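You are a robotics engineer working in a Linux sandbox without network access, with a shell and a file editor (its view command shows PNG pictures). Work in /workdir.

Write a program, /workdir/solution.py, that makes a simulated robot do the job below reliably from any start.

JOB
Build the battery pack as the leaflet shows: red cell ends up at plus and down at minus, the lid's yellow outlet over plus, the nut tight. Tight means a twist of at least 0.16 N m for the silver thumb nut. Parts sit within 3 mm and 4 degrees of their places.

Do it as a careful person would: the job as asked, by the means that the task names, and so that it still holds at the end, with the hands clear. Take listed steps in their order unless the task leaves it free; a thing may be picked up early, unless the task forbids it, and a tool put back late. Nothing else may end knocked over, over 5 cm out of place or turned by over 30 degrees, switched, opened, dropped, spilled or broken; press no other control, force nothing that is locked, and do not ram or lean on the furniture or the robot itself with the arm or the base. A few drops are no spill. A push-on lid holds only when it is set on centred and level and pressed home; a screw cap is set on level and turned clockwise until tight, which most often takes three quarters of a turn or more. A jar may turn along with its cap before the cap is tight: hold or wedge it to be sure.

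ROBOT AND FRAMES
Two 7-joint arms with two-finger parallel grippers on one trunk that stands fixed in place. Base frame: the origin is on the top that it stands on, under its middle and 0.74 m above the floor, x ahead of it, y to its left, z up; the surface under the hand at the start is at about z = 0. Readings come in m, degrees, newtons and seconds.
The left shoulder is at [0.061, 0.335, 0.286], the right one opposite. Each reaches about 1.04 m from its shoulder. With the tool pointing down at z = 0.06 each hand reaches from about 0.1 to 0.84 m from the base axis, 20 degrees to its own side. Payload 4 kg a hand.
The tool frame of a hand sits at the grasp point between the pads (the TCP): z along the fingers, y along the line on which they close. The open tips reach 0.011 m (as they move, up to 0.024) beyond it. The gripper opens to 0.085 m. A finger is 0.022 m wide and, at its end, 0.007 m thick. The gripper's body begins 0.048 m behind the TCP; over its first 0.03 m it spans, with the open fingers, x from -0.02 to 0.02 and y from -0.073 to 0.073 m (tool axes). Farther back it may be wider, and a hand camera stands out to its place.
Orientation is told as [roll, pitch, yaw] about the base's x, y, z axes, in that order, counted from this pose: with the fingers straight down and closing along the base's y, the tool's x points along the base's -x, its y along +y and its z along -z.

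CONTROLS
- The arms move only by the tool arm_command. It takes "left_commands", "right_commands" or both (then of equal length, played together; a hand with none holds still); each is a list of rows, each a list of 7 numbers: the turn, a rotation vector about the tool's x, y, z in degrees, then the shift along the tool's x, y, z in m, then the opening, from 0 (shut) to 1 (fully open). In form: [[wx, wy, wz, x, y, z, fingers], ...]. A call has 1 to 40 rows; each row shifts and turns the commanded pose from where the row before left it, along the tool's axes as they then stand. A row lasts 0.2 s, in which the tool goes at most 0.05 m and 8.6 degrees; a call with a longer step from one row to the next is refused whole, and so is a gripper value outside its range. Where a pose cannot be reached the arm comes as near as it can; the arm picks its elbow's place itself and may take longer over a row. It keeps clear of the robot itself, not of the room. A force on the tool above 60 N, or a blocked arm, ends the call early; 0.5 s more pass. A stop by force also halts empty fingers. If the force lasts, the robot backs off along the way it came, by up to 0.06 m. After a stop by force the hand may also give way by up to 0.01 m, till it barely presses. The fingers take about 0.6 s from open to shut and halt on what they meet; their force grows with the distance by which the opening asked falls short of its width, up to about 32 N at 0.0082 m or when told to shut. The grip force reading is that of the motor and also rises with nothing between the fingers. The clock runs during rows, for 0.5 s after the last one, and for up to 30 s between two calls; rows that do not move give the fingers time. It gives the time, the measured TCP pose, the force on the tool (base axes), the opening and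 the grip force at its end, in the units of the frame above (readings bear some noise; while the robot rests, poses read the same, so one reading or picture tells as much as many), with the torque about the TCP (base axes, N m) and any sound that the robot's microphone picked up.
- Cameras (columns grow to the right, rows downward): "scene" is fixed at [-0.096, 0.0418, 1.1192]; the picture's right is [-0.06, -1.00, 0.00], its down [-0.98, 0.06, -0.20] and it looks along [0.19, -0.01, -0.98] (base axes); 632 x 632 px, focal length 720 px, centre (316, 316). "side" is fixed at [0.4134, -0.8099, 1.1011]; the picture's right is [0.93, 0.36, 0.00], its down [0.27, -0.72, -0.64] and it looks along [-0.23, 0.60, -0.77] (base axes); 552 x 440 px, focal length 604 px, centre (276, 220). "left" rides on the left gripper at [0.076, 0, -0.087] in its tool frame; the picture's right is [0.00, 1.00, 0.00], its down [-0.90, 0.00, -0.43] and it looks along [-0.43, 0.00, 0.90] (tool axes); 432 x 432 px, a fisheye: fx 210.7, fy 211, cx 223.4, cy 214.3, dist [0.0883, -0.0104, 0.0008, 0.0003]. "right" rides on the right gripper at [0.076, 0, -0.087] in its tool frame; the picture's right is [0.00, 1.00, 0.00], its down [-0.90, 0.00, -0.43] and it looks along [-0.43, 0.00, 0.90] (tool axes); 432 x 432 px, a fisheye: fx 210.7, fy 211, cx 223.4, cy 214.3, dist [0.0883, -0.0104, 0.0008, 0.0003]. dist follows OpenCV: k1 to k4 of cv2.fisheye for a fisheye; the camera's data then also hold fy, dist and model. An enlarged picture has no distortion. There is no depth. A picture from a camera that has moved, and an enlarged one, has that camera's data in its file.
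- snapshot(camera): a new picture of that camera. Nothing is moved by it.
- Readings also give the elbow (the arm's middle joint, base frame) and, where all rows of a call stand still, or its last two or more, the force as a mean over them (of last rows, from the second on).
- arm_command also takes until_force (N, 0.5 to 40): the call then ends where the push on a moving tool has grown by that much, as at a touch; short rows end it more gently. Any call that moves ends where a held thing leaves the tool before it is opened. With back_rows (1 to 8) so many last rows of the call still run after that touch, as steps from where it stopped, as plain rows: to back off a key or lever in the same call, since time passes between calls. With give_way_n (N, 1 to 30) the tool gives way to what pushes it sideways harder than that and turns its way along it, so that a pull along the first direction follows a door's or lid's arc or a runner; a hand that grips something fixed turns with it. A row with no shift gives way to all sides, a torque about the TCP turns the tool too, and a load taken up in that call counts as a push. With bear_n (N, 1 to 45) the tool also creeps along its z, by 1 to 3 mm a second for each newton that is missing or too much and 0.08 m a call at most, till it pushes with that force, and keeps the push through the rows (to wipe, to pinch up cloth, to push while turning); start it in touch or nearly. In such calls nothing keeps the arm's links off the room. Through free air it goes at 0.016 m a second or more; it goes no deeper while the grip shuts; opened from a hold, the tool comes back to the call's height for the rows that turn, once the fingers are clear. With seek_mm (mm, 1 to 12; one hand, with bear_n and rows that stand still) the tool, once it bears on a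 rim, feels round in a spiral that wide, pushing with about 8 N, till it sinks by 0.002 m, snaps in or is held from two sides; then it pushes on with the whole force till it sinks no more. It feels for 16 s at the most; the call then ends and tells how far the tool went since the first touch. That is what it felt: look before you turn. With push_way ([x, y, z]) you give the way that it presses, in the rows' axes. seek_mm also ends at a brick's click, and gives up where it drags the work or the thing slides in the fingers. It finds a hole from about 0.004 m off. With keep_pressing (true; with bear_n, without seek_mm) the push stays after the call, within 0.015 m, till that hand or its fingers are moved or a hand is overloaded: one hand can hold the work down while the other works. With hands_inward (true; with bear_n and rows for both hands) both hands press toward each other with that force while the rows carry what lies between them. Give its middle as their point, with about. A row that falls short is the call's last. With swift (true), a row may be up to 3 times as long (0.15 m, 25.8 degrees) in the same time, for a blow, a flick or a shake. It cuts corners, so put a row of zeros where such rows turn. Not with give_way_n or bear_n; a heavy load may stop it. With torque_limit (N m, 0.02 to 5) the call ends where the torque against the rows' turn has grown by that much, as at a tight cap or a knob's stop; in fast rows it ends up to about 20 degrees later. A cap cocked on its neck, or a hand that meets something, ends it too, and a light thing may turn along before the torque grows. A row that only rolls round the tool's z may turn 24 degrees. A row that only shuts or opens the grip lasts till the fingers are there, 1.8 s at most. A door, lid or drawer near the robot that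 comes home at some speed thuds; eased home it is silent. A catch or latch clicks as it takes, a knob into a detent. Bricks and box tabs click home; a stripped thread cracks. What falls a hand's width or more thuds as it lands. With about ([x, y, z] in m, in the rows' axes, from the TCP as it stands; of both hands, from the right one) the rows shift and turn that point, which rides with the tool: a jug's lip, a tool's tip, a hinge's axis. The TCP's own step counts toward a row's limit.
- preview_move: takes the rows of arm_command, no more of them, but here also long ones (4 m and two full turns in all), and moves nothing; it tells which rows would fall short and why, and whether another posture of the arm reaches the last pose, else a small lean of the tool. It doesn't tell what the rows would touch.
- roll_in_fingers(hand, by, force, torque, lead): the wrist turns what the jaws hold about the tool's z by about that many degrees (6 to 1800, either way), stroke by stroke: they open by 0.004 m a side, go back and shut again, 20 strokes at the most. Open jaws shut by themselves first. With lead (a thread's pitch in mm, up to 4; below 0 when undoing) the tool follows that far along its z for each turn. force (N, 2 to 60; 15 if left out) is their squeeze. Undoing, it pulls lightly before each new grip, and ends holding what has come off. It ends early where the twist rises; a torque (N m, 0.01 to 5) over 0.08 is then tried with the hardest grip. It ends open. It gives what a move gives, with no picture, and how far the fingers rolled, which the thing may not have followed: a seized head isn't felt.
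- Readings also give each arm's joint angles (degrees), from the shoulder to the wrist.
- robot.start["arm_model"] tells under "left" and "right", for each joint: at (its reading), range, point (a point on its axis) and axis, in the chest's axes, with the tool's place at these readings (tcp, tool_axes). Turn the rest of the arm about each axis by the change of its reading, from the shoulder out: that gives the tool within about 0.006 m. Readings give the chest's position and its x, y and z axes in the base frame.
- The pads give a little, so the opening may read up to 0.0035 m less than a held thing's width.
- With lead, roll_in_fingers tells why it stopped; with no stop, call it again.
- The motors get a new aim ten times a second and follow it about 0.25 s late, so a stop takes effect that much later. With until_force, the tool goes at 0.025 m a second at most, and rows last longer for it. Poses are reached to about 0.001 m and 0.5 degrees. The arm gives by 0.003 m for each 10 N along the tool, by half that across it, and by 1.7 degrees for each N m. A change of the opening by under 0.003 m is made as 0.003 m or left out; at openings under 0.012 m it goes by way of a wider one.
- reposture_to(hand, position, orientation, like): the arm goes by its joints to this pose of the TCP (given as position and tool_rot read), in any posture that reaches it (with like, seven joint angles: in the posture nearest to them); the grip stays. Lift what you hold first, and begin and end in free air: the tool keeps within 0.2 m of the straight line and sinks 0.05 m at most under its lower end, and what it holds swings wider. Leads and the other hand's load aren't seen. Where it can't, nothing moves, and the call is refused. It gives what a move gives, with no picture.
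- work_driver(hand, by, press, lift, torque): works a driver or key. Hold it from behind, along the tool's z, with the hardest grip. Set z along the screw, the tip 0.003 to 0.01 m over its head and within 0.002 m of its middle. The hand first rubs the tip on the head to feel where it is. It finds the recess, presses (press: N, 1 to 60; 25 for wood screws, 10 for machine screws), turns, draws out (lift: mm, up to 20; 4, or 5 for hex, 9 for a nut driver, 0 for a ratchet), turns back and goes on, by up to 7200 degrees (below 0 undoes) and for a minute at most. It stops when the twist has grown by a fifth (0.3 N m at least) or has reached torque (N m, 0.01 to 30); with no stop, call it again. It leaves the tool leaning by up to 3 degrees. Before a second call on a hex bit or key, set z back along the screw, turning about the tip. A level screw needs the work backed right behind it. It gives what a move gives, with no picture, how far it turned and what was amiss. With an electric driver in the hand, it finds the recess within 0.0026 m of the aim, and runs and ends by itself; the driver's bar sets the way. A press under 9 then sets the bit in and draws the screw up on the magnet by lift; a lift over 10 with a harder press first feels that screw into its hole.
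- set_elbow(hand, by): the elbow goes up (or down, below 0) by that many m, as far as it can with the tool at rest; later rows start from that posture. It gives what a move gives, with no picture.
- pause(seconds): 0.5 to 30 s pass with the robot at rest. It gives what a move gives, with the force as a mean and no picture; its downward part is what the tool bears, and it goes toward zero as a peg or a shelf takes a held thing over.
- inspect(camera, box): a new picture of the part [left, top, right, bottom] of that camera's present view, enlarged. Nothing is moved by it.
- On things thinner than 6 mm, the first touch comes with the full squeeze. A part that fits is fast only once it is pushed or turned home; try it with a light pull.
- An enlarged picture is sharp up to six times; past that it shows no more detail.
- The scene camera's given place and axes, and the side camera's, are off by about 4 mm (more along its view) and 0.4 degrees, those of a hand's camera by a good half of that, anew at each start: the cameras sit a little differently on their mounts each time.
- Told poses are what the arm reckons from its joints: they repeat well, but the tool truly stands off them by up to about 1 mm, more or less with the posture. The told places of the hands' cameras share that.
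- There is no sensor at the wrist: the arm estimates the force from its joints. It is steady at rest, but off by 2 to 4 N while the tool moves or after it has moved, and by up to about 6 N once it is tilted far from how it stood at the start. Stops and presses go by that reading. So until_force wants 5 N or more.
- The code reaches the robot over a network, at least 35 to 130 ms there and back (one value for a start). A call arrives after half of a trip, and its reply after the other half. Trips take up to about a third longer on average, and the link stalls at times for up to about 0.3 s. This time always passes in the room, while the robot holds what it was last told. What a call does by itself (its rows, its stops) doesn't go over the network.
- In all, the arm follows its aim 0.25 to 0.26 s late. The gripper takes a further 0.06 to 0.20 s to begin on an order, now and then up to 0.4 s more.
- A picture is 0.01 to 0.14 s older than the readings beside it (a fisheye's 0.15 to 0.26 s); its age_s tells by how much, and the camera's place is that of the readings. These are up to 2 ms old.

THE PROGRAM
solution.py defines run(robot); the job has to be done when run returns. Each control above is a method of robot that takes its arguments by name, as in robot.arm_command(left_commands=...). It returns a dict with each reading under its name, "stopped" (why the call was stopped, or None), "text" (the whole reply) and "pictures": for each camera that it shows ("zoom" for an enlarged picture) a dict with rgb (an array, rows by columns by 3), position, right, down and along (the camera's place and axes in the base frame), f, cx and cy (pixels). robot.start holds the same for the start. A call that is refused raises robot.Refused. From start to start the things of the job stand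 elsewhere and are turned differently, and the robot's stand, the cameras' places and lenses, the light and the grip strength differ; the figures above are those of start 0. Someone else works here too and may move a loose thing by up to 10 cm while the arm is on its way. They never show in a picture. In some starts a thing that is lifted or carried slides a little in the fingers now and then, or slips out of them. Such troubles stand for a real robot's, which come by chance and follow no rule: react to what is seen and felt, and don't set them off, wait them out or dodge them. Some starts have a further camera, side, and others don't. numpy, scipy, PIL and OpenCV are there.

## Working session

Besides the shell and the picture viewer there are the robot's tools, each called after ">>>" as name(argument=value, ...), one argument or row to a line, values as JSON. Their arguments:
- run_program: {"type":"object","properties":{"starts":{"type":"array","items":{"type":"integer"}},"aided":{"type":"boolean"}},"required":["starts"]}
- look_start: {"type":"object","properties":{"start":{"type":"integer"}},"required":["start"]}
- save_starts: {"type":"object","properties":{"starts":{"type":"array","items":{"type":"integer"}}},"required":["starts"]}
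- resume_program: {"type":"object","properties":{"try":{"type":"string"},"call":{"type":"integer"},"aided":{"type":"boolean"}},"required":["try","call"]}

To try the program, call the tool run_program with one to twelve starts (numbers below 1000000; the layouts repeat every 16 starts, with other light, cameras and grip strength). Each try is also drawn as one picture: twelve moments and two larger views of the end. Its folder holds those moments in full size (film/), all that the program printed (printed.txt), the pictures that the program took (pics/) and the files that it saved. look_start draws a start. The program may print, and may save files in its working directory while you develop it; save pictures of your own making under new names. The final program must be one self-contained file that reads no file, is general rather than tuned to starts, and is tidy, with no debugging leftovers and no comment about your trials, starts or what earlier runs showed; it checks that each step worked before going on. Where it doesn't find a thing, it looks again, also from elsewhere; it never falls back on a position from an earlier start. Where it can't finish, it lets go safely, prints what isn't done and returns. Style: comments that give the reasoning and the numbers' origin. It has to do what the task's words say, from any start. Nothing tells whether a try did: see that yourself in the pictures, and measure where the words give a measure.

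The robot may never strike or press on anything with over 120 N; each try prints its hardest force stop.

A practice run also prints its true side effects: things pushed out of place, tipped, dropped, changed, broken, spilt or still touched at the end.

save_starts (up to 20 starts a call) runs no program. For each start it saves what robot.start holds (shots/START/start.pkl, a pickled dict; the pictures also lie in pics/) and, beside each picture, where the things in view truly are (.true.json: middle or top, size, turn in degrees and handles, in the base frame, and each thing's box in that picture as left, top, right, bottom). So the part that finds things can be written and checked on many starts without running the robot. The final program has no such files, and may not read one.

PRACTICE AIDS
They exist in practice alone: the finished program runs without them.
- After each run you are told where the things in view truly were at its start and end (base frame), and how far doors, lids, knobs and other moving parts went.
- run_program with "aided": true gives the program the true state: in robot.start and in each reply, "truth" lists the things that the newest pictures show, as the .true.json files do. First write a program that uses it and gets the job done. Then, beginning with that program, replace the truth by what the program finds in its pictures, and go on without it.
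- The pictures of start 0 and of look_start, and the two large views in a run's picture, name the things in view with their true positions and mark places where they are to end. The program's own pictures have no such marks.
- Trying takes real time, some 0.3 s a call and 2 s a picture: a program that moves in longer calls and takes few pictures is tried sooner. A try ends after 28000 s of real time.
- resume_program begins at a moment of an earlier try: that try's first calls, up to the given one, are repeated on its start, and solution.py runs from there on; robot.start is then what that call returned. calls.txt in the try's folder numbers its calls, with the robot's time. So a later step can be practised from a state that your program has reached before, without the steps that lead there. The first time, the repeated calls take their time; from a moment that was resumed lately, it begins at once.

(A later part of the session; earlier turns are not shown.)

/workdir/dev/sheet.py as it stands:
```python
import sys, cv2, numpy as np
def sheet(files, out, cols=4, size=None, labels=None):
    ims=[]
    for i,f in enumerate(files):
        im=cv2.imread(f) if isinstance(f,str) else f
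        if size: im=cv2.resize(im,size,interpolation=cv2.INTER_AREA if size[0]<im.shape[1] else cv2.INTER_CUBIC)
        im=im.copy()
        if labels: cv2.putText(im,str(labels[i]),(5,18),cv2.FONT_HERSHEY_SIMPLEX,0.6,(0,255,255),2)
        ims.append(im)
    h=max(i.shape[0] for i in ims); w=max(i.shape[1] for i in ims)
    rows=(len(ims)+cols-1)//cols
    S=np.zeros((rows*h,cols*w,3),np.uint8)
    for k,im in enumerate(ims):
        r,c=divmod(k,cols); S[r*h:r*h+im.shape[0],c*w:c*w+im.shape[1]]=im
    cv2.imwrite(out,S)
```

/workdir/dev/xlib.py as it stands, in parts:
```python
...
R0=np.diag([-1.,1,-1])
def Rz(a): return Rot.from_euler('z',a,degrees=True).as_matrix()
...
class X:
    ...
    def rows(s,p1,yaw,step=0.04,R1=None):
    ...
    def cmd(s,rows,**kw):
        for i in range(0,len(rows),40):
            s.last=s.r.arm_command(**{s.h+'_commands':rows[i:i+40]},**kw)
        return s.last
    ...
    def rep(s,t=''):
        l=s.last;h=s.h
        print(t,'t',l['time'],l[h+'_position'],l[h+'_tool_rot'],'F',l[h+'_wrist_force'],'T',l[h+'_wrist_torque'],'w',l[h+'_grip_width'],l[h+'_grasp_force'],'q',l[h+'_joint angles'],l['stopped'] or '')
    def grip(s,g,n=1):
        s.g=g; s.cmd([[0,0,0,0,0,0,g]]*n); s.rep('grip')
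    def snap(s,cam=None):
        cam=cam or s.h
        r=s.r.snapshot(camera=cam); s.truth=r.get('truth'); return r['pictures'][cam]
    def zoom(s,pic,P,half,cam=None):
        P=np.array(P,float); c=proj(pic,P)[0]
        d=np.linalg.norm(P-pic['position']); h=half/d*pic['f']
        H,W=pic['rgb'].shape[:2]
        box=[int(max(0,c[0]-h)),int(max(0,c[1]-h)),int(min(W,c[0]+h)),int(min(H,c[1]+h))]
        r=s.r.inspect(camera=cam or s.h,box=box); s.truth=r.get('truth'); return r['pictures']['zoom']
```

```bash
cd /workdir; d=runs/003_start2; cut -c1-230 $d/printed.txt | head -24; ls $d/pics | grep png | tr '\n' ' '; ls $d/pics | grep -v png | head -12; python3 -c "
import sys,glob; sys.path.insert(0,'dev')
from sheet import *
f=sorted(glob.glob('$d/pics/*zoom.png'))
sheet(f[:16],'view/a.png',4,None,[x[-12:-9] for x in f])
"; ls -l --time-style=full-iso $d | head
```

```text
go [0.35 0.45 0.35] 0.0 err [ 0.   0.3 -0.2] t 2.0 [0.35, 0.4503, 0.3498] [-0.1, -0.1, 0.2] F [2.0, -1.0, -0.6] T [0.25, 0.2, 0.07] w 0.0852 0.0 q [-85.5, 37.6, -109.1, 96.8, 35.4, 95.9, 156.0] 
go [ 0.299 -0.08   0.25 ] 0.0 err [-0.6 -0.1  0.6] t 3.9 [0.2984, -0.0801, 0.2506] [-0.2, -0.2, 0.1] F [0.3, -1.0, -1.2] T [0.15, 0.18, 0.04] w 0.0852 0.0 q [-2.5, 18.2, -62.2, 106.5, 17.9, 65.9, 114.1] 
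go [ 0.299 -0.08   0.22 ] 0 err [ 0.2  0.  -0.3] t 4.7 [0.2992, -0.08, 0.2197] [0.3, 0.2, 0.0] F [0.1, -0.7, 0.1] T [0.04, -0.07, -0.04] w 0.0852 0.0 q [-0.7, 21.0, -60.3, 110.2, 20.5, 60.5, 111.7] 
go [ 0.299 -0.08   0.22 ] 0 err [ 0.1  0.1 -0.2] t 5.5 [0.2991, -0.0799, 0.2198] [-0.1, 0.1, 0.0] F [0.2, -0.9, -0.7] T [0.06, -0.05, -0.01] w 0.0852 0.1 q [0.0, 21.1, -60.0, 110.0, 20.8, 61.0, 111.2] 
go [ 0.299 -0.08   0.22 ] -90 err [0.5 0.4 0. ] t 8.3 [0.2995, -0.0796, 0.22] [0.2, 0.0, -90.2] F [0.1, -1.9, -0.4] T [0.06, 0.08, -0.05] w 0.0852 0.0 q [15.3, 14.6, -37.7, 110.5, 10.7, 58.2, 32.0] 
go [ 0.299 -0.08   0.22 ] -90 err [-0.6  0.1  0. ] t 9.1 [0.2984, -0.0799, 0.22] [0.2, 0.0, -90.0] F [0.8, -0.8, -0.5] T [-0.04, 0.18, -0.08] w 0.0852 0.2 q [15.3, 14.5, -37.8, 110.7, 10.7, 58.1, 32.2] 
go [ 0.299 -0.08   0.22 ] -180 err [ 0.8 -0.9 -0.4] t 11.9 [0.2998, -0.0809, 0.2196] [-0.1, -0.4, 179.9] F [0.8, -0.7, -0.6] T [0.0, 0.16, 0.02] w 0.0852 0.1 q [28.2, 12.5, -20.7, 110.8, 4.7, 57.8, -51.1] 
go [ 0.299 -0.08   0.22 ] -180 err [-0.4  0.6  0.7] t 12.7 [0.2986, -0.0794, 0.2207] [-0.2, 0.1, -179.9] F [0.5, 0.6, -0.7] T [-0.15, 0.08, -0.11] w 0.0852 0.0 q [28.6, 12.2, -20.8, 111.0, 5.0, 57.5, -51.6] 
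go [ 0.299 -0.08   0.22 ] -270 err [ 0.3  0.  -0.4] t 15.6 [0.2993, -0.08, 0.2196] [-0.1, 0.1, 90.1] F [-1.0, -0.1, -2.0] T [0.03, -0.25, 0.11] w 0.0852 0.1 q [40.7, 11.4, -6.6, 111.3, 1.8, 57.4, -138.0] 
go [ 0.299 -0.08   0.22 ] -270 err [ 0.4 -0.1 -0.5] t 16.3 [0.2994, -0.0801, 0.2195] [-0.1, 0.2, 90.3] F [-0.9, -0.2, -2.0] T [0.04, -0.25, 0.09] w 0.0852 0.1 q [40.6, 11.4, -6.6, 111.3, 1.8, 57.4, -137.8] 
go [ 0.299 -0.08   0.125] -270 err [-0.8 -0.1  0. ] t 17.7 [0.2982, -0.0801, 0.125] [0.2, -0.1, 89.7] F [0.1, -0.2, 0.2] T [-0.02, -0.03, 0.0] w 0.0852 0.1 q [41.6, 20.9, -5.6, 120.3, 2.9, 38.9, -139.3] 
go [ 0.299 -0.08   0.125] -270 err [0.3 0.1 0.1] t 18.5 [0.2993, -0.0799, 0.1251] [0.2, -0.1, 89.7] F [0.1, -0.2, 0.6] T [0.04, -0.01, 0.02] w 0.0852 0.1 q [41.5, 20.9, -5.6, 120.3, 2.8, 38.9, -139.2] 
go [ 0.299 -0.08   0.125] -180 err [0.5 0.5 0.4] t 21.4 [0.2995, -0.0795, 0.1254] [0.3, 0.4, -179.3] F [0.1, -1.1, -0.6] T [0.31, -0.06, 0.05] w 0.0852 0.0 q [24.2, 23.8, -29.1, 119.6, 18.3, 40.8, -64.7] 
go [ 0.299 -0.08   0.125] -180 err [-0.7 -0.8  0.1] t 22.1 [0.2983, -0.0808, 0.1251] [-0.1, -0.2, 179.5] F [0.3, -1.4, -0.1] T [0.29, 0.09, 0.03] w 0.0852 0.1 q [23.4, 23.7, -29.3, 119.8, 17.4, 40.5, -64.5] 
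go [ 0.299 -0.08   0.125] -90 err [ 0.   0.3 -0.8] t 25.0 [0.299, -0.0797, 0.1242] [0.2, 0.1, -89.6] F [-0.8, -0.6, -0.7] T [-0.05, -0.15, -0.01] w 0.0852 0.1 q [6.5, 32.3, -55.4, 119.4, 37.0, 47.1, 6.1] 
go [ 0.299 -0.08   0.125] -90 err [0.5 0.4 0.6] t 25.7 [0.2995, -0.0796, 0.1256] [-0.3, 0.1, -90.2] F [-0.2, -1.0, -1.2] T [0.07, -0.08, 0.01] w 0.0852 0.0 q [6.1, 32.4, -55.6, 118.9, 36.3, 47.6, 6.4] 
go [ 0.299 -0.08   0.125] 0 err [-0.2 -0.3 -0.3] t 28.6 [0.2988, -0.0803, 0.1247] [0.0, -0.1, -0.1] F [0.0, -1.3, -1.9] T [0.2, -0.17, -0.11] w 0.0852 0.0 q [-2.4, 47.1, -77.7, 119.1, 54.2, 62.1, 77.1] 
go [ 0.299 -0.08   0.125] 0 err [-0.3 -0.2 -0.2] t 29.4 [0.2987, -0.0802, 0.1248] [0.0, -0.2, 0.3] F [-0.1, -1.8, -2.2] T [0.27, -0.15, -0.11] w 0.0852 0.0 q [-2.3, 47.1, -77.7, 119.1, 54.3, 62.2, 77.5] 
go [ 0.239 -0.08   0.12 ] 0 err [-0.8  1.  -0.2] t 30.4 [0.2382, -0.079, 0.1198] [-0.2, 0.0, -0.2] F [0.4, 0.6, -0.7] T [-0.05, 0.01, 0.02] w 0.0852 0.1 q [3.6, 43.4, -77.6, 125.7, 53.0, 57.3, 67.1] 
go [ 0.239 -0.08   0.07 ] 0 err [ 0.3 -0.9  0. ] t 31.5 [0.2393, -0.0809, 0.07] [-0.3, 0.3, -0.3] F [-0.4, -0.9, 0.1] T [0.03, -0.12, 0.03] w 0.0852 0.1 q [8.4, 48.3, -69.5, 128.9, 62.7, 51.7, 60.1] 
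go [ 0.239 -0.08   0.14 ] 0 err [0.6 0.3 0.8] t 32.6 [0.2396, -0.0797, 0.1408] [0.4, 0.1, 0.2] F [0.9, -0.8, -1.4] T [0.06, 0.06, -0.07] w 0.0852 0.1 q [0.4, 41.8, -81.4, 124.3, 49.7, 59.5, 70.7] 
go [ 0.349 -0.08   0.14 ] -180 err [0.2 0.9 0. ] t 37.8 [0.3492, -0.0791, 0.14] [0.0, 0.0, -180.0] F [-0.3, 1.0, -0.7] T [-0.12, -0.21, -0.07] w 0.0852 0.0 q [18.4, 26.2, -30.3, 112.0, 17.9, 46.4, -58.6] 
go [ 0.3492 -0.0791  0.15  ] -180 err [-0.3 -0.9  0.2] t 38.6 [0.3489, -0.08, 0.1502] [0.0, 0.1, -179.8] F [-0.1, 0.3, -3.1] T [0.0, 0.02, 0.04] w 0.0852 0.0 q [17.9, 25.0, -30.8, 111.4, 17.1, 48.0, -57.7] 
go [ 0.163 -0.211  0.15 ] -180 err [-0.2  0.5  0.4] t 41.8 [0.1628, -0.2105, 0.1504] [0.0, 0.5, -179.9] F [0.3, -1.3, -2.1] T [0.3, -0.01, -0.01] w 0.0852 0.0 q [-38.8, 22.5, -106.6, 145.3, 31.5, 45.8, -92.0] 
000_left.png 000_right.png 000_scene.png 000_side.png 006_right.png 007_zoom.png 010_right.png 011_zoom.png 015_right.png 016_zoom.png 019_right.png 020_zoom.png 024_right.png 025_zoom.png 028_right.png 029_zoom.png 033_right.png 034_zoom.png 037_right.png 038_zoom.png 041_right.png 042_zoom.png 044_right.png 045_zoom.png 046_zoom.png 050_right.png 051_zoom.png 055_right.png 056_zoom.png 061_right.png 062_zoom.png 068_right.png 069_zoom.png 074_right.png 075_zoom.png 081_right.png 082_zoom.png 087_right.png 088_zoom.png 000_left.json
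000_right.json
000_scene.json
000_side.json
006_right.json
007_zoom.json
010_right.json
011_zoom.json
015_right.json
016_zoom.json
019_right.json
020_zoom.json
total 1176
-rw-r--r-- 1 agent agent    1574 1970-01-01 00:00:00.000000000 +0000 calls.txt
drwxr-xr-x 2 agent agent    4096 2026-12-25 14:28:09.725451700 +0000 film
-rw-r--r-- 1 agent agent 1172741 1970-01-01 00:00:00.000000000 +0000 film.png
drwxr-xr-x 2 agent agent    4096 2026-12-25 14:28:05.424633496 +0000 pics
-rw-r--r-- 1 agent agent    8806 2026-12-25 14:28:05.741451532 +0000 printed.txt
-rw-r--r-- 1 agent agent    1169 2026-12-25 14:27:32.151076877 +0000 solution.py
```

View /workdir/view/a.png

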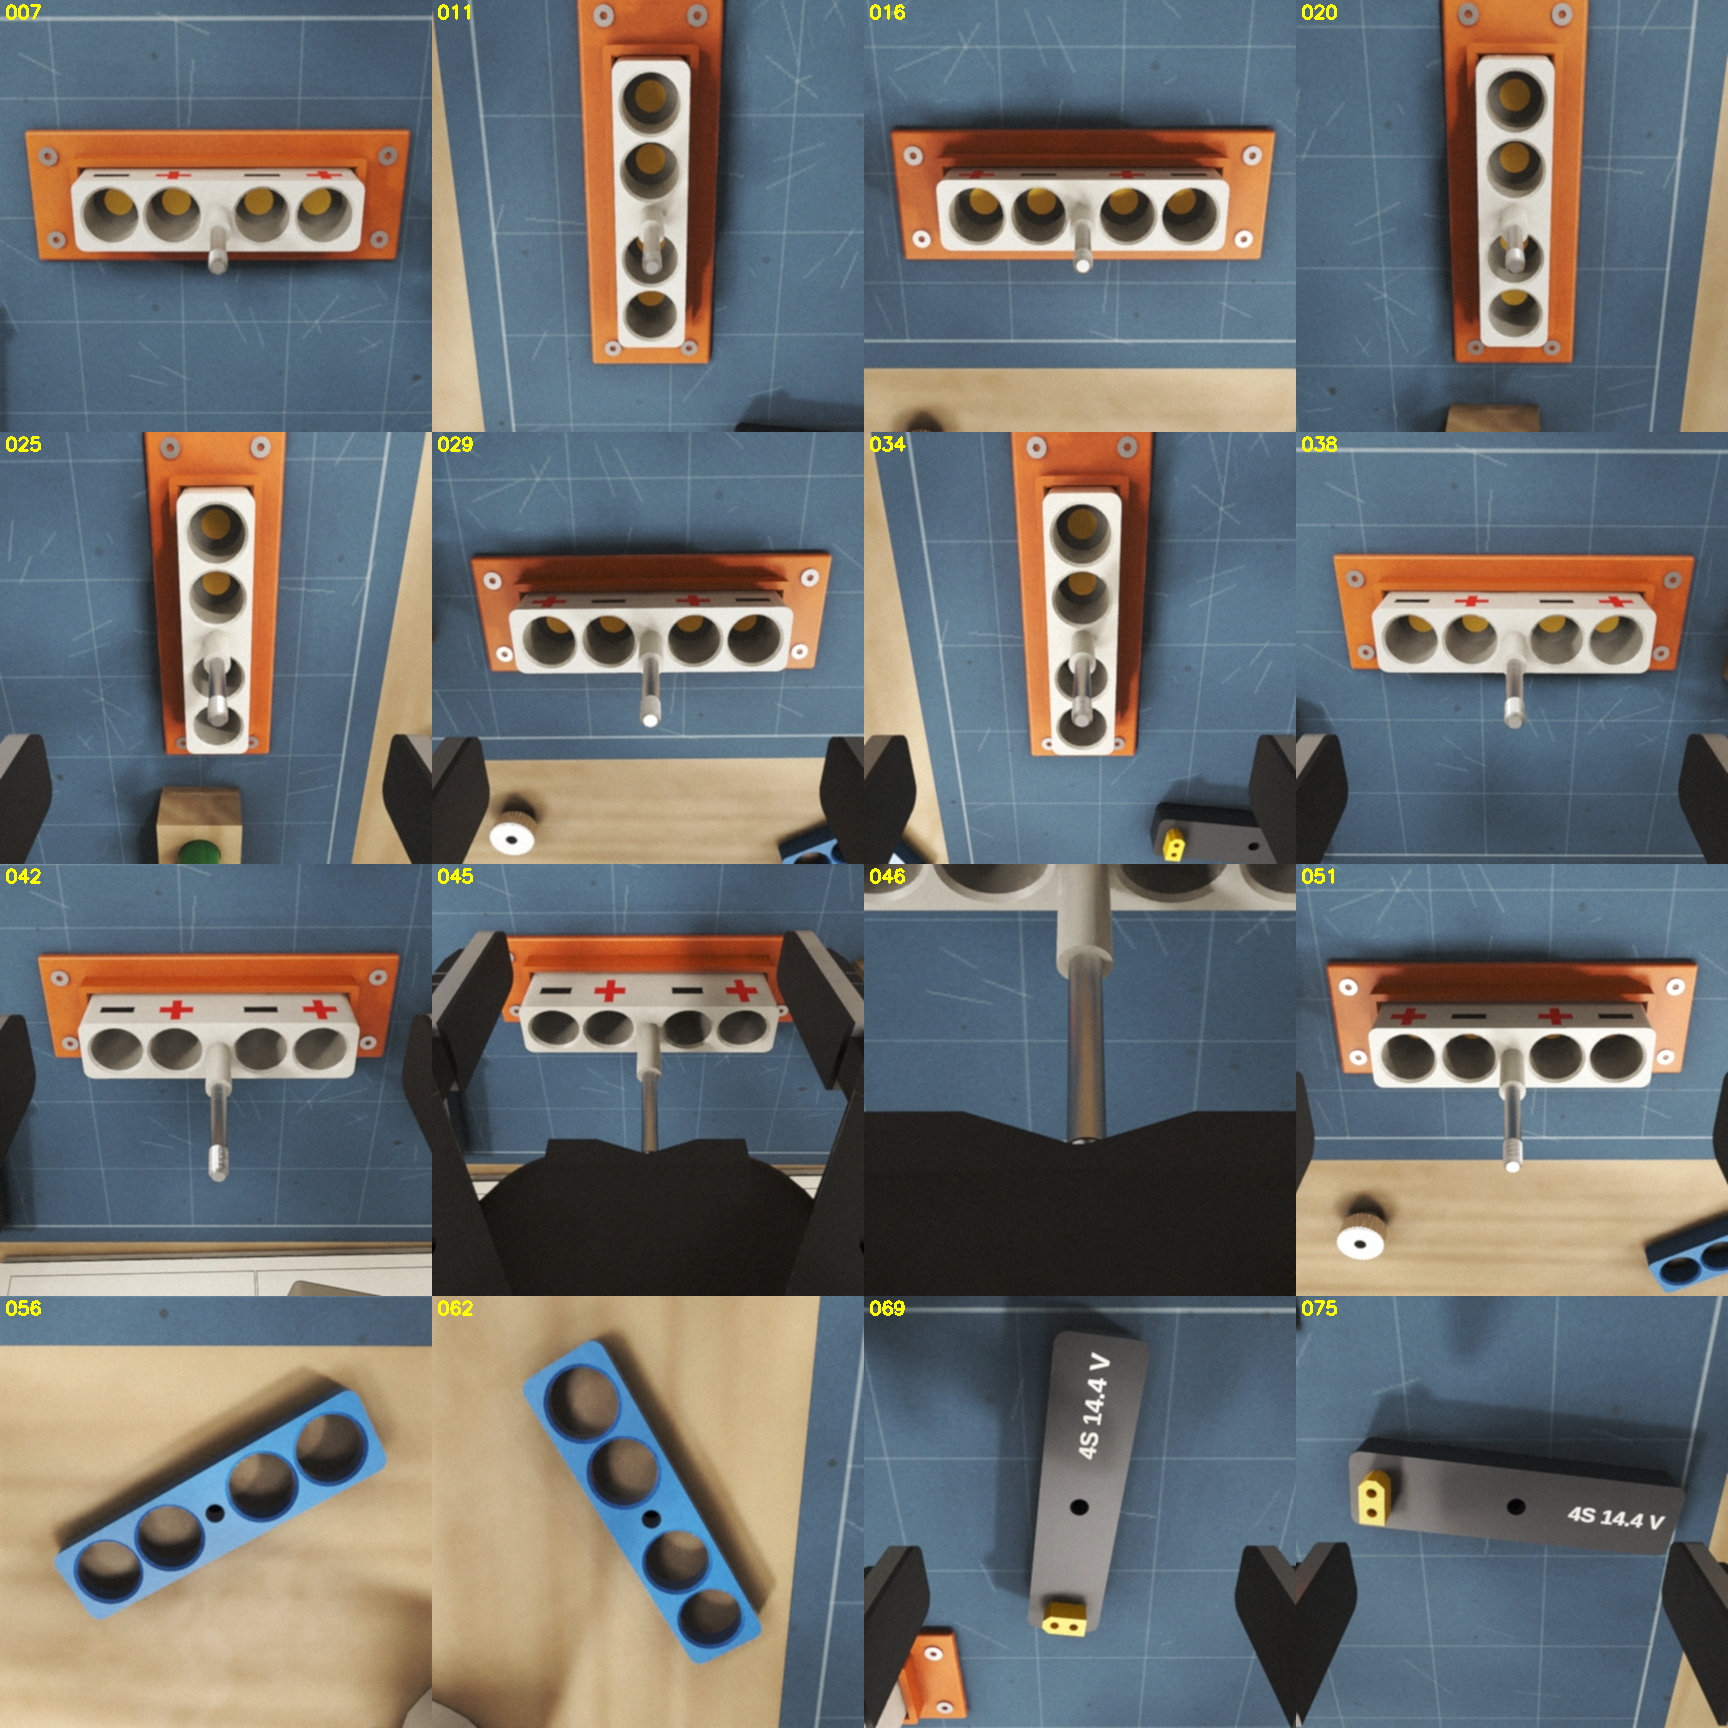

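```bash
cd /workdir; cat > solution.py <<'E'
import sys; sys.path.insert(0,'/workdir/dev')
from xlib import *
class Y(X):
    cp=None
    def pose(s):
        if s.cp is None: s.cp=X.pose(s)
        return s.cp
    def go(s,p1,yaw=None,step=0.04,extra=0):
        yaw=s.yaw if yaw is None else yaw
        s.cmd(s.rows(p1,yaw,step)+[[0,0,0,0,0,0,s.g]]*extra); s.yaw=yaw; s.cp=(np.array(p1,float),Rz(yaw)@R0)
        s.err('go')
    def err(s,t):
        p,R=X.pose(s)
        print(t,s.last['time'],np.round((p-s.cp[0])*1000,1),np.round(np.degrees(Rot.from_matrix(R@s.cp[1].T).as_rotvec()),1),s.last[s.h+'_wrist_force'])
    def pause(s,t=0.5):
        s.last=s.r.pause(seconds=t); s.err('   pause')
def run(robot):
    x=Y(robot)
    c=[0.3,-0.08]
    x.go([*c,0.25]); x.pause(); x.pause()
    for k in range(2):
        x.go([*c,0.15],-90); x.pause(); x.pause(2)
        x.go([*c,0.15],-90); x.go([*c,0.15],-90,extra=3); 
        x.go([*c,0.14],-90); x.pause()
        for i in range(1,6):
            x.go([c[0]+0.0003*i,c[1],0.14],-90)
        for i in range(1,6):
            x.go([c[0]+0.0015,c[1],0.14-0.003*i],-90)
        x.go([0.35,0.1,0.2],-180); x.pause()
    raise RuntimeError('test')
E
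```

```text
(no output)
```

>>> run_program(
  starts=[15],
)

```text
start 15: the program crashed; ended at 49 s after 41 calls; force stops 0; side effects: none; picture: runs/004_start15/film.png
truly, at the start (base frame, m): 
truly, at the end (base frame, m): 
 [0.0, 2.2, 1.2]
   pause 10.3 [0.4 0.1 0. ] [-0.1  0.1 -0. ] [0.0, 2.1, 1.0]
go 11.2 [0.5 0.1 0. ] [-0.1  0.1 -0. ] [0.1, 2.2, 1.1]
go 12.6 [0.5 0.1 0. ] [-0.1  0.1 -0. ] [0.0, 2.2, 1.1]
go 13.4 [ 0.4  0.3 -0.4] [-0.1  0.2 -0.1] [0.2, 0.1, 2.7]
   pause 14.5 [-0.4  0.2 -0.1] [-0.1  0.1 -0. ] [-0.3, -0.2, 2.8]
go 15.3 [ 0.4  0.3 -0.1] [-0.1  0.1 -0. ] [-1.0, -0.1, 2.9]
go 16.1 [ 0.   0.3 -0.2] [-0.1  0.1 -0. ] [-0.8, -0.1, 2.9]
go 16.9 [-0.3  0.3 -0.1] [-0.1  0.1 -0. ] [-0.9, -0.2, 2.9]
go 17.7 [ 0.7 -0.3 -0.1] [-0.1  0.1 -0. ] [-1.2, -0.2, 2.2]
go 18.6 [ 0.3 -0.3 -0.2] [-0.1  0.1 -0. ] [-1.3, -0.2, 2.1]
go 19.4 [ 0.4 -0.2  0.1] [-0.1  0.2 -0. ] [-0.9, -0.1, 2.1]
go 20.2 [ 0.5  0.1 -0.2] [-0.1  0.2 -0. ] [-0.4, 0.9, 2.4]
go 21.0 [ 0.4 -0.1  0. ] [-0.1  0.2 -0. ] [-0.6, 0.1, 1.9]
go 21.8 [0.1 0.1 0. ] [-0.1  0.2 -0. ] [-0.7, 0.4, 3.4]
go 22.6 [ 0.5  0.  -0.4] [-0.1  0.2 -0. ] [-0.3, 1.3, 1.8]
go 25.4 [ 0.1  0.4 -0.8] [-0.1  0.2 -0.1] [1.0, -0.6, 1.7]
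   pause 26.5 [ 0.1  0.1 -0.4] [0.1 0.2 0.1] [1.2, -0.8, 1.8]
go 29.4 [-0.7 -0.3  0.4] [ 0.2 -0.2  0.2] [0.4, 2.0, 1.6]
   pause 30.5 [-0.4 -0.1  0.3] [ 0.1 -0.1 -0.1] [-0.1, 1.6, 1.5]
   pause 33.1 [-0.4 -0.1  0.4] [ 0.1 -0.1 -0.1] [-0.2, 1.5, 1.6]
go 33.9 [-0.4 -0.1  0.4] [ 0.1 -0.1 -0.1] [0.0, 1.7, 1.5]
go 35.3 [-0.4 -0.1  0.4] [ 0.1 -0.1 -0.1] [-0.1, 1.5, 1.5]
go 36.1 [-0.4 -0.1  0. ] [ 0.1 -0.  -0.1] [-0.3, 3.0, 2.0]
   pause 37.2 [-0.4 -0.2  0.3] [ 0.1 -0.1 -0.1] [-0.4, 3.0, 1.9]
go 38.0 [-0.8 -0.2  0.2] [ 0.1 -0.1 -0.1] [-0.3, 3.0, 1.9]
go 38.9 [ 0.3 -0.2  0.2] [ 0.1 -0.1 -0.1] [0.0, 2.8, 1.5]
go 39.7 [-0.1 -0.1  0.1] [ 0.1 -0.1 -0.1] [0.0, 3.0, 1.4]
go 40.5 [-0.2  0.5  0.3] [ 0.1 -0.1 -0.1] [0.6, 2.3, 1.9]
go 41.3 [-0.4  0.1  0.4] [ 0.1 -0.1 -0.1] [0.6, 2.5, 1.7]
go 42.1 [-0.2  0.3 -0.1] [ 0.1 -0.1 -0.1] [0.6, 0.9, 3.0]
go 43.0 [-0.2  0.5  0.2] [ 0.1 -0.1 -0.1] [0.2, 1.5, 2.9]
go 43.8 [-0.4  0.5 -0.2] [ 0.   0.  -0.1] [0.6, 0.5, 2.4]
go 44.6 [-0.2  0.2  0.4] [ 0.1 -0.1 -0.1] [0.2, 1.0, 3.0]
go 45.4 [-0.1  0.6 -0.4] [ 0.1 -0.1 -0.1] [-1.4, 0.8, 3.5]
go 48.2 [-0.9  0.8  0.4] [ 0.   0.1 -0. ] [-0.9, -0.3, 0.4]
   pause 49.3 [-0.6  0.4  0.5] [0.  0.  0.1] [-0.9, -0.6, 0.6]
Traceback (most recent call last):
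  File "solution.py", line 30, in run
    raise RuntimeError('test')
RuntimeError: test
```

```bash
cd /workdir; head -48 runs/004*/printed.txt
```

```text
go 1.6 [-0.4  0.6  0.2] [ 0.  -0.1  0. ] [0.3, 0.1, 1.6]
   pause 2.7 [ 0.1  0.2 -0.2] [0. 0. 0.] [0.2, 0.3, 0.9]
   pause 3.8 [ 0.   0.3 -0.2] [0. 0. 0.] [0.2, 0.3, 0.9]
go 6.6 [ 0.3  0.2 -0.4] [-0.1  0.2 -0. ] [0.2, 2.0, 1.3]
   pause 7.7 [0.5 0.1 0. ] [-0.1  0.1 -0. ] [0.0, 2.2, 1.2]
   pause 10.3 [0.4 0.1 0. ] [-0.1  0.1 -0. ] [0.0, 2.1, 1.0]
go 11.2 [0.5 0.1 0. ] [-0.1  0.1 -0. ] [0.1, 2.2, 1.1]
go 12.6 [0.5 0.1 0. ] [-0.1  0.1 -0. ] [0.0, 2.2, 1.1]
go 13.4 [ 0.4  0.3 -0.4] [-0.1  0.2 -0.1] [0.2, 0.1, 2.7]
   pause 14.5 [-0.4  0.2 -0.1] [-0.1  0.1 -0. ] [-0.3, -0.2, 2.8]
go 15.3 [ 0.4  0.3 -0.1] [-0.1  0.1 -0. ] [-1.0, -0.1, 2.9]
go 16.1 [ 0.   0.3 -0.2] [-0.1  0.1 -0. ] [-0.8, -0.1, 2.9]
go 16.9 [-0.3  0.3 -0.1] [-0.1  0.1 -0. ] [-0.9, -0.2, 2.9]
go 17.7 [ 0.7 -0.3 -0.1] [-0.1  0.1 -0. ] [-1.2, -0.2, 2.2]
go 18.6 [ 0.3 -0.3 -0.2] [-0.1  0.1 -0. ] [-1.3, -0.2, 2.1]
go 19.4 [ 0.4 -0.2  0.1] [-0.1  0.2 -0. ] [-0.9, -0.1, 2.1]
go 20.2 [ 0.5  0.1 -0.2] [-0.1  0.2 -0. ] [-0.4, 0.9, 2.4]
go 21.0 [ 0.4 -0.1  0. ] [-0.1  0.2 -0. ] [-0.6, 0.1, 1.9]
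go 21.8 [0.1 0.1 0. ] [-0.1  0.2 -0. ] [-0.7, 0.4, 3.4]
go 22.6 [ 0.5  0.  -0.4] [-0.1  0.2 -0. ] [-0.3, 1.3, 1.8]
go 25.4 [ 0.1  0.4 -0.8] [-0.1  0.2 -0.1] [1.0, -0.6, 1.7]
   pause 26.5 [ 0.1  0.1 -0.4] [0.1 0.2 0.1] [1.2, -0.8, 1.8]
go 29.4 [-0.7 -0.3  0.4] [ 0.2 -0.2  0.2] [0.4, 2.0, 1.6]
   pause 30.5 [-0.4 -0.1  0.3] [ 0.1 -0.1 -0.1] [-0.1, 1.6, 1.5]
   pause 33.1 [-0.4 -0.1  0.4] [ 0.1 -0.1 -0.1] [-0.2, 1.5, 1.6]
go 33.9 [-0.4 -0.1  0.4] [ 0.1 -0.1 -0.1] [0.0, 1.7, 1.5]
go 35.3 [-0.4 -0.1  0.4] [ 0.1 -0.1 -0.1] [-0.1, 1.5, 1.5]
go 36.1 [-0.4 -0.1  0. ] [ 0.1 -0.  -0.1] [-0.3, 3.0, 2.0]
   pause 37.2 [-0.4 -0.2  0.3] [ 0.1 -0.1 -0.1] [-0.4, 3.0, 1.9]
go 38.0 [-0.8 -0.2  0.2] [ 0.1 -0.1 -0.1] [-0.3, 3.0, 1.9]
go 38.9 [ 0.3 -0.2  0.2] [ 0.1 -0.1 -0.1] [0.0, 2.8, 1.5]
go 39.7 [-0.1 -0.1  0.1] [ 0.1 -0.1 -0.1] [0.0, 3.0, 1.4]
go 40.5 [-0.2  0.5  0.3] [ 0.1 -0.1 -0.1] [0.6, 2.3, 1.9]
go 41.3 [-0.4  0.1  0.4] [ 0.1 -0.1 -0.1] [0.6, 2.5, 1.7]
go 42.1 [-0.2  0.3 -0.1] [ 0.1 -0.1 -0.1] [0.6, 0.9, 3.0]
go 43.0 [-0.2  0.5  0.2] [ 0.1 -0.1 -0.1] [0.2, 1.5, 2.9]
go 43.8 [-0.4  0.5 -0.2] [ 0.   0.  -0.1] [0.6, 0.5, 2.4]
go 44.6 [-0.2  0.2  0.4] [ 0.1 -0.1 -0.1] [0.2, 1.0, 3.0]
go 45.4 [-0.1  0.6 -0.4] [ 0.1 -0.1 -0.1] [-1.4, 0.8, 3.5]
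go 48.2 [-0.9  0.8  0.4] [ 0.   0.1 -0. ] [-0.9, -0.3, 0.4]
   pause 49.3 [-0.6  0.4  0.5] [0.  0.  0.1] [-0.9, -0.6, 0.6]
Traceback (most recent call last):
  File "solution.py", line 30, in run
    raise RuntimeError('test')
```

```bash
cd /workdir; d=runs/003_start2/pics; python3 -c "
import sys,glob; sys.path.insert(0,'dev')
from sheet import *
def c(f,b,k=4):
    im=cv2.imread(f)[b[1]:b[3],b[0]:b[2]]; return cv2.resize(im,None,fx=k,fy=k,interpolation=cv2.INTER_CUBIC)
a=c('$d/038_zoom.png',(30,110,410,310)); b=c('$d/029_zoom.png',(30,110,410,310))
cv2.imwrite('view/a.png',np.vstack([a,b]))
"; cat $d/038_zoom.json; cat $d/037_right.json
```

```text
{"position": [0.2228, -0.0806, 0.2122], "right": [-0.0056, 1.0, -0.001], "down": [0.9012, 0.0055, 0.4334], "along": [0.4334, 0.0015, -0.9012], "f": 458.6, "cx": 215.5, "cy": 233.8, "age_s": 0.168}{"position": [0.2228, -0.0806, 0.2122], "right": [-0.0058, 1.0, -0.001], "down": [0.9012, 0.0056, 0.4335], "along": [0.4335, 0.0016, -0.9012], "f": 210.7, "cx": 223.4, "cy": 214.3, "fy": 211.0, "dist": [0.0883, -0.0104, 0.0008, 0.0003], "model": "fisheye", "age_s": 0.198}
```

View /workdir/view/a.png

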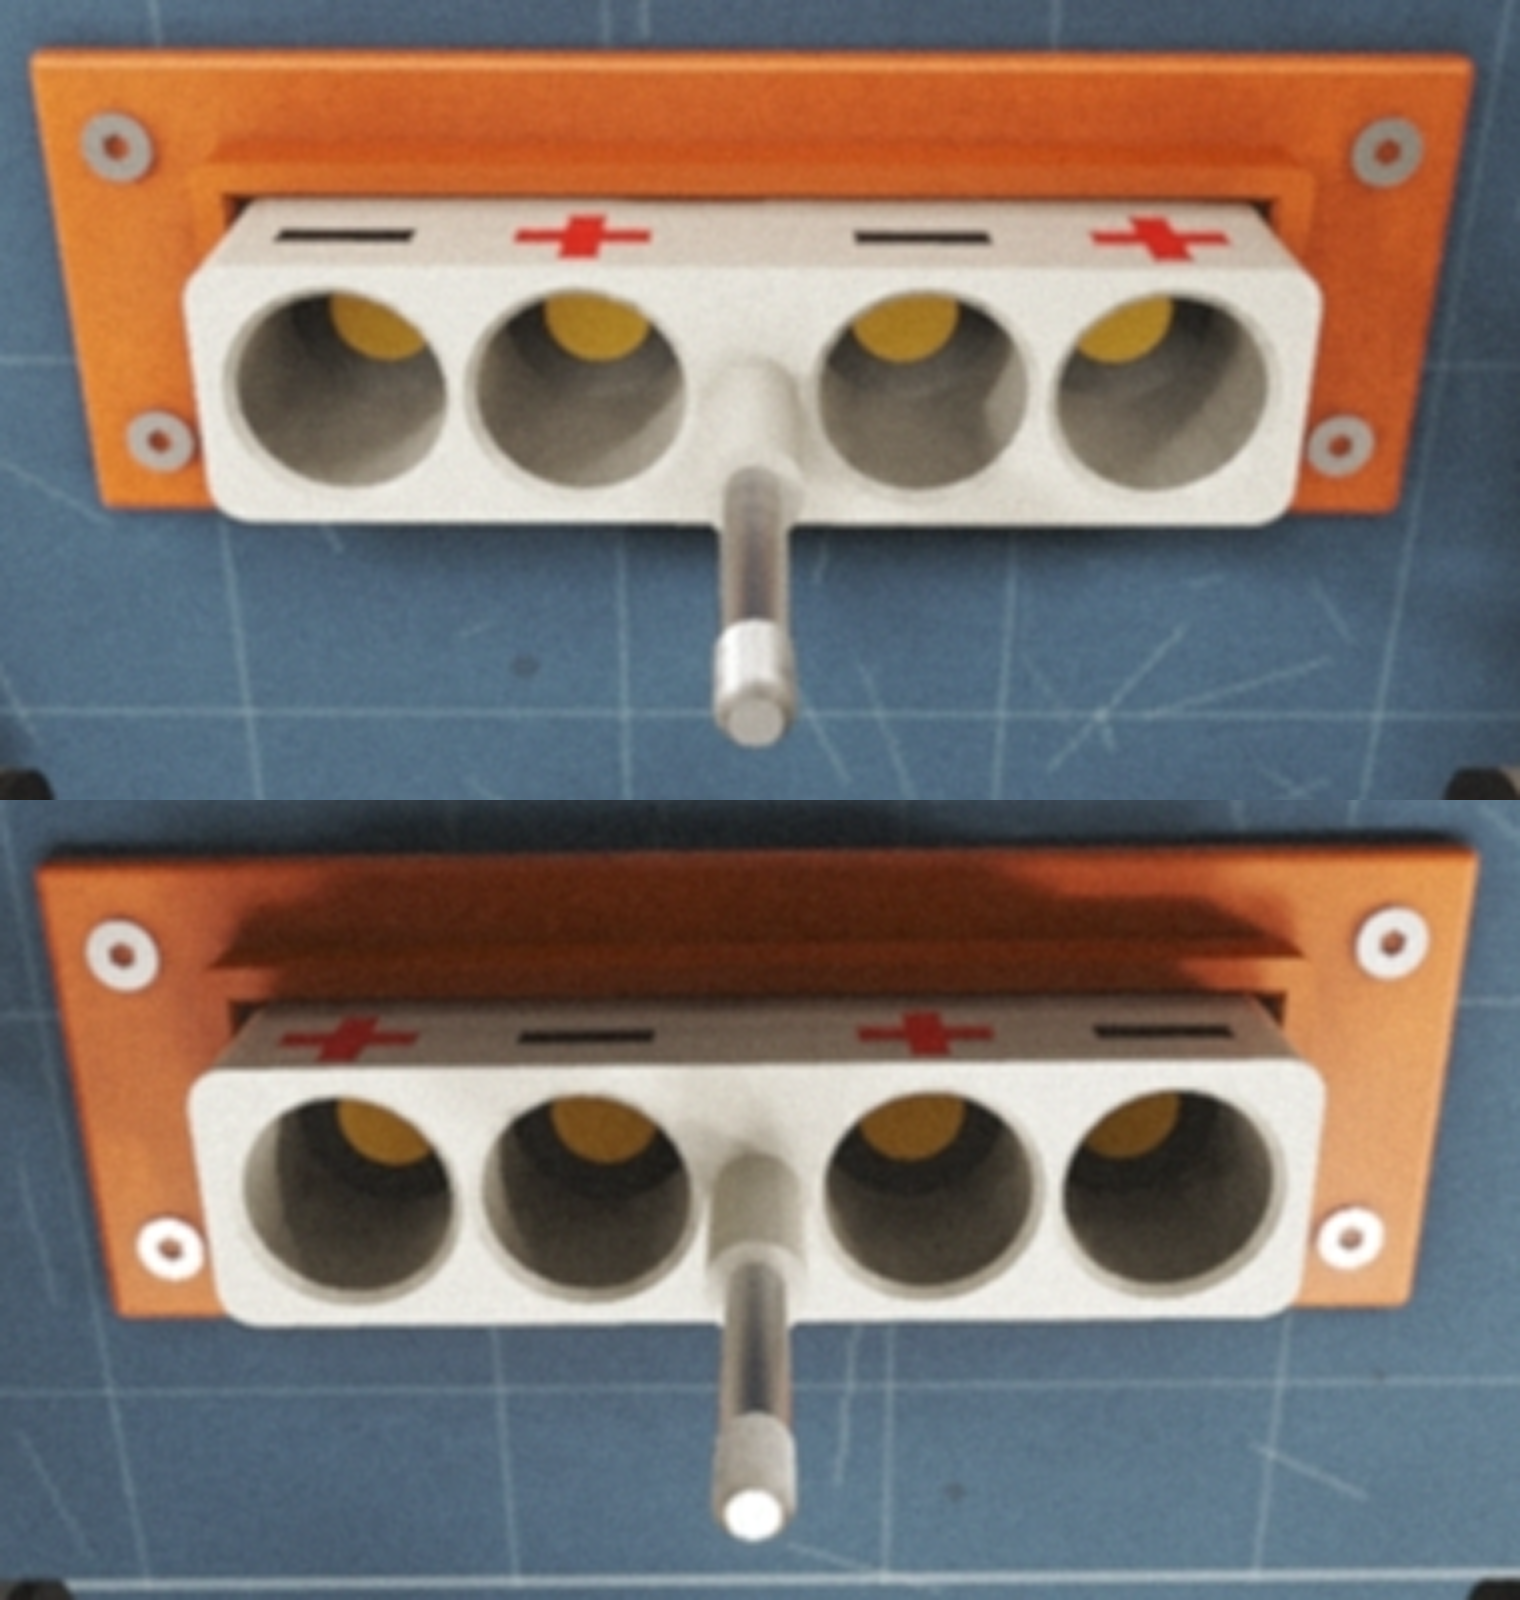

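```bash
cd /workdir; cat >> dev/xlib.py <<'E'
class Y(X):
    cp=None
    def pose(s):
        if s.cp is None: s.cp=X.pose(s)
        return s.cp
    def go(s,p1,yaw=None,step=0.04,extra=0,R1=None,**kw):
        yaw=s.yaw if yaw is None else yaw
        s.cmd(s.rows(p1,yaw,step,R1)+[[0,0,0,0,0,0,s.g]]*extra,**kw); s.yaw=yaw; s.cp=(np.array(p1,float),Rz(yaw)@R0 if R1 is None else R1)
        if s.last['stopped']: s.cp=None; s.rep('STOP')
    def err(s,t):
        p,R=X.pose(s)
        print(t,s.last['time'],np.round((p-s.cp[0])*1000,1),np.round(np.degrees(Rot.from_matrix(R@s.cp[1].T).as_rotvec()),1),s.last[s.h+'_wrist_force'])
    def pause(s,t=0.5):
        s.last=s.r.pause(seconds=t)
    def zoomp(s,P,half,name=None):
        p,R=X.pose(s)
        pic=dict(s.r.start['pictures'][s.h]); pic['position']=p+R@[0.076,0,-0.087]; pic['right']=R@[0,1,0]; pic['down']=R@[-.902,0,-.4312]; pic['along']=R@[-.4312,0,.902]
        z=s.zoom(pic,P,half)
        if name:
            import pickle; pickle.dump((z,{k:v for k,v in s.last.items() if k not in('pictures','text')},s.truth),open(name+'.pkl','wb'))
        return z
E
cat > solution.py <<'E'
import sys; sys.path.insert(0,'/workdir/dev')
from xlib import *
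def run(robot):
    T={t['name']:t for t in robot.start['truth']}
    L=Y(robot,'left'); L.go([0.35,0.45,0.35])
    x=Y(robot); x.last=L.last
    c=np.array(T['white pack shell']['centre']); c[2]=0.04
    x.go([c[0],c[1],0.25]); k=0
    for z,yaws in ((0.2,(0,-90,-180,-270)),(0.12,(-270,-225,-180,-135,-90,-45,0))):
        for yaw in yaws:
            x.go([c[0],c[1],z],yaw,extra=4); x.zoomp(c,0.075,'shell%02d'%k); k+=1
    for yaw in (0,-90,-180,-270):
        x.go(np.array([c[0],c[1],0.12])+Rz(yaw)@[0.05,0,0],yaw,extra=4); x.zoomp(c,0.07,'shell%02d'%k); k+=1
    for yaw in (-180,0):
        x.go([c[0],c[1],0.12],yaw)
        x.go(np.array([c[0],c[1],0.12])+Rz(yaw)@[-0.03,0,0],yaw,extra=4); x.zoomp([c[0],c[1],0.065],0.035,'post%02d'%k); k+=1
    x.go([c[0],c[1],0.15],-90)
    for g in (1,0.5,0.25,0):
        x.grip(g,4); p,R=X.pose(x); x.zoomp(p,0.06 if g>0.6 else 0.035,'fing%02d'%(g*10))
    x.grip(1)
    for n,h in (('blue cell spacer',0.065),('black contact lid',0.065),('silver thumb nut',0.025)):
        x.snap('scene'); T={t['name']:t for t in x.truth}
        t=T[n]; q=np.array(t['centre'])
        for yaw in (-270,-180,-90):
            x.go([q[0],q[1],0.15],yaw); x.go([q[0],q[1],0.05],yaw,extra=4)
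            x.zoomp(q,h,n.split()[-1]+'%d'%-yaw)
            x.go([q[0],q[1],0.15],yaw)
E
```

```text
(no output)
```

>>> run_program(
  starts=[7,13],
  aided=true,
)

```text
start 7: the program ran to its end; ended at 127 s after 87 calls; force stops 0; side effects: none; picture: runs/005_start7/film.png
truly, at the start (base frame, m): green cell middle [0.19, 0.181, 0.035], turned 146.0 degrees; green cell middle [0.416, 0.288, 0.041], turned 64.0 degrees; green cell middle [0.376, 0.206, 0.041], turned 64.0 degrees; green cell middle [0.355, 0.164, 0.041], turned 64.0 degrees; blue cell spacer middle [0.21, -0.113, 0.006], turned -84.0 degrees; black contact lid middle [0.37, -0.142, 0.011], turned -9.0 degrees; silver thumb nut middle [0.211, 0.05, 0.008], turned 2.0 degrees; leaflet middle [0.575, -0.047, 0.133], turned -90.0 degrees; wooden cell rack middle [0.386, 0.226, 0.015], turned -116.0 degrees; white pack shell middle [0.299, 0.02, 0.049], turned -90.0 degrees; leaflet middle [0.587, 0.64, 0.133], turned -90.0 degrees; wound stator middle [0.279, 0.53, 0.016], turned -90.0 degrees
truly, at the end (base frame, m): green cell middle [0.19, 0.181, 0.035], turned 146.0 degrees; green cell middle [0.416, 0.288, 0.041], turned 64.0 degrees; green cell middle [0.376, 0.206, 0.041], turned 64.0 degrees; green cell middle [0.355, 0.164, 0.041], turned 64.0 degrees; blue cell spacer middle [0.21, -0.113, 0.006], turned -84.0 degrees; black contact lid middle [0.37, -0.142, 0.011], turned -9.0 degrees; silver thumb nut middle [0.211, 0.05, 0.008], turned 2.0 degrees; white pack shell middle [0.299, 0.02, 0.049], turned -90.0 degrees; wooden cell rack middle [0.386, 0.226, 0.015], turned -116.0 degrees; wound stator middle [0.279, 0.53, 0.016], turned -90.0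 degrees; leaflet middle [0.575, -0.047, 0.133], turned -90.0 degrees; leaflet middle [0.587, 0.64, 0.133], turned -90.0 degrees
grip t 60.9 [0.2998, 0.0197, 0.1491] [0.0, 0.1, -89.8] F [0.5, 0.1, -1.8] T [0.09, 0.0, -0.01] w 0.0852 0.0 q [37.8, 28.6, -24.9, 103.9, 15.1, 50.6, 20.5] 
grip t 62.6 [0.2998, 0.0197, 0.1491] [0.0, 0.1, -89.8] F [0.5, 0.1, -1.7] T [0.08, 0.0, 0.0] w 0.0432 0.1 q [37.9, 28.6, -24.9, 103.9, 15.1, 50.6, 20.5] 
grip t 64.4 [0.2997, 0.0197, 0.1491] [0.0, 0.1, -89.8] F [0.5, 0.1, -1.7] T [0.07, -0.02, -0.02] w 0.0211 0.1 q [37.9, 28.6, -24.9, 103.9, 15.1, 50.6, 20.5] 
grip t 66.0 [0.2997, 0.0197, 0.149] [0.0, 0.1, -89.8] F [0.5, 0.0, -1.7] T [0.1, -0.03, -0.01] w 0.0 25.9 q [37.9, 28.6, -24.9, 103.9, 15.1, 50.6, 20.5] 
grip t 67.4 [0.2998, 0.0197, 0.149] [0.0, 0.1, -89.8] F [0.5, 0.1, -1.7] T [0.06, -0.02, 0.0] w 0.0852 0.2 q [37.9, 28.6, -24.9, 103.9, 15.1, 50.6, 20.5]

start 13: the program ran to its end; ended at 135 s after 87 calls; force stops 0; side effects: none; picture: runs/005_start13/film.png
truly, at the start (base frame, m): green cell middle [0.144, 0.108, 0.035], turned -31.0 degrees; green cell middle [0.325, 0.18, 0.041], turned 99.0 degrees; green cell middle [0.34, 0.089, 0.041], turned 99.0 degrees; green cell middle [0.347, 0.044, 0.041], turned 99.0 degrees; blue cell spacer middle [0.166, -0.164, 0.006], turned -101.0 degrees; black contact lid middle [0.413, -0.225, 0.011], turned -68.0 degrees; silver thumb nut middle [0.23, 0.072, 0.008], turned -132.0 degrees; leaflet middle [0.618, -0.164, 0.133], turned -95.0 degrees; wooden cell rack middle [0.336, 0.112, 0.015], turned -81.0 degrees; white pack shell middle [0.299, -0.08, 0.049], turned -90.0 degrees; wound stator middle [0.279, 0.43, 0.016], turned -90.0 degrees
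truly, at the end (base frame, m): green cell middle [0.144, 0.108, 0.035], turned -31.0 degrees; green cell middle [0.325, 0.18, 0.041], turned 99.0 degrees; green cell middle [0.34, 0.089, 0.041], turned 99.0 degrees; green cell middle [0.347, 0.044, 0.041], turned 99.0 degrees; blue cell spacer middle [0.166, -0.164, 0.006], turned -101.0 degrees; black contact lid middle [0.413, -0.225, 0.011], turned -68.0 degrees; silver thumb nut middle [0.23, 0.072, 0.008], turned -132.0 degrees; wooden cell rack middle [0.336, 0.112, 0.015], turned -81.0 degrees; white pack shell middle [0.299, -0.08, 0.049], turned -90.0 degrees; wound stator middle [0.279, 0.43, 0.016], turned -90.0 degrees; leaflet middle [0.588, 0.54, 0.133], turned -90.0 degrees
grip t 65.1 [0.2993, -0.0807, 0.1495] [-0.1, -0.1, -90.0] F [0.9, 0.3, 0.3] T [-0.13, 0.04, 0.08] w 0.0853 0.0 q [10.7, 25.2, -46.8, 117.2, 24.6, 47.9, 18.2] 
grip t 67.1 [0.2993, -0.0807, 0.1494] [-0.1, -0.1, -90.0] F [0.8, 0.3, 0.3] T [-0.11, 0.02, 0.07] w 0.0424 0.0 q [10.7, 25.2, -46.8, 117.2, 24.6, 47.8, 18.2] 
grip t 69.0 [0.2993, -0.0807, 0.1494] [-0.1, -0.1, -90.0] F [0.9, 0.3, 0.2] T [-0.13, 0.04, 0.08] w 0.0216 0.0 q [10.7, 25.2, -46.8, 117.2, 24.6, 47.8, 18.2] 
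grip t 70.8 [0.2993, -0.0807, 0.1494] [-0.1, -0.1, -90.0] F [0.9, 0.3, 0.3] T [-0.12, 0.03, 0.08] w 0.0 27.6 q [10.7, 25.2, -46.8, 117.2, 24.6, 47.8, 18.2] 
grip t 72.3 [0.2993, -0.0807, 0.1494] [-0.1, -0.1, -90.0] F [1.0, 0.3, 0.2] T [-0.13, 0.04, 0.08] w 0.0853 0.1 q [10.7, 25.2, -46.8, 117.2, 24.6, 47.8, 18.2]
```

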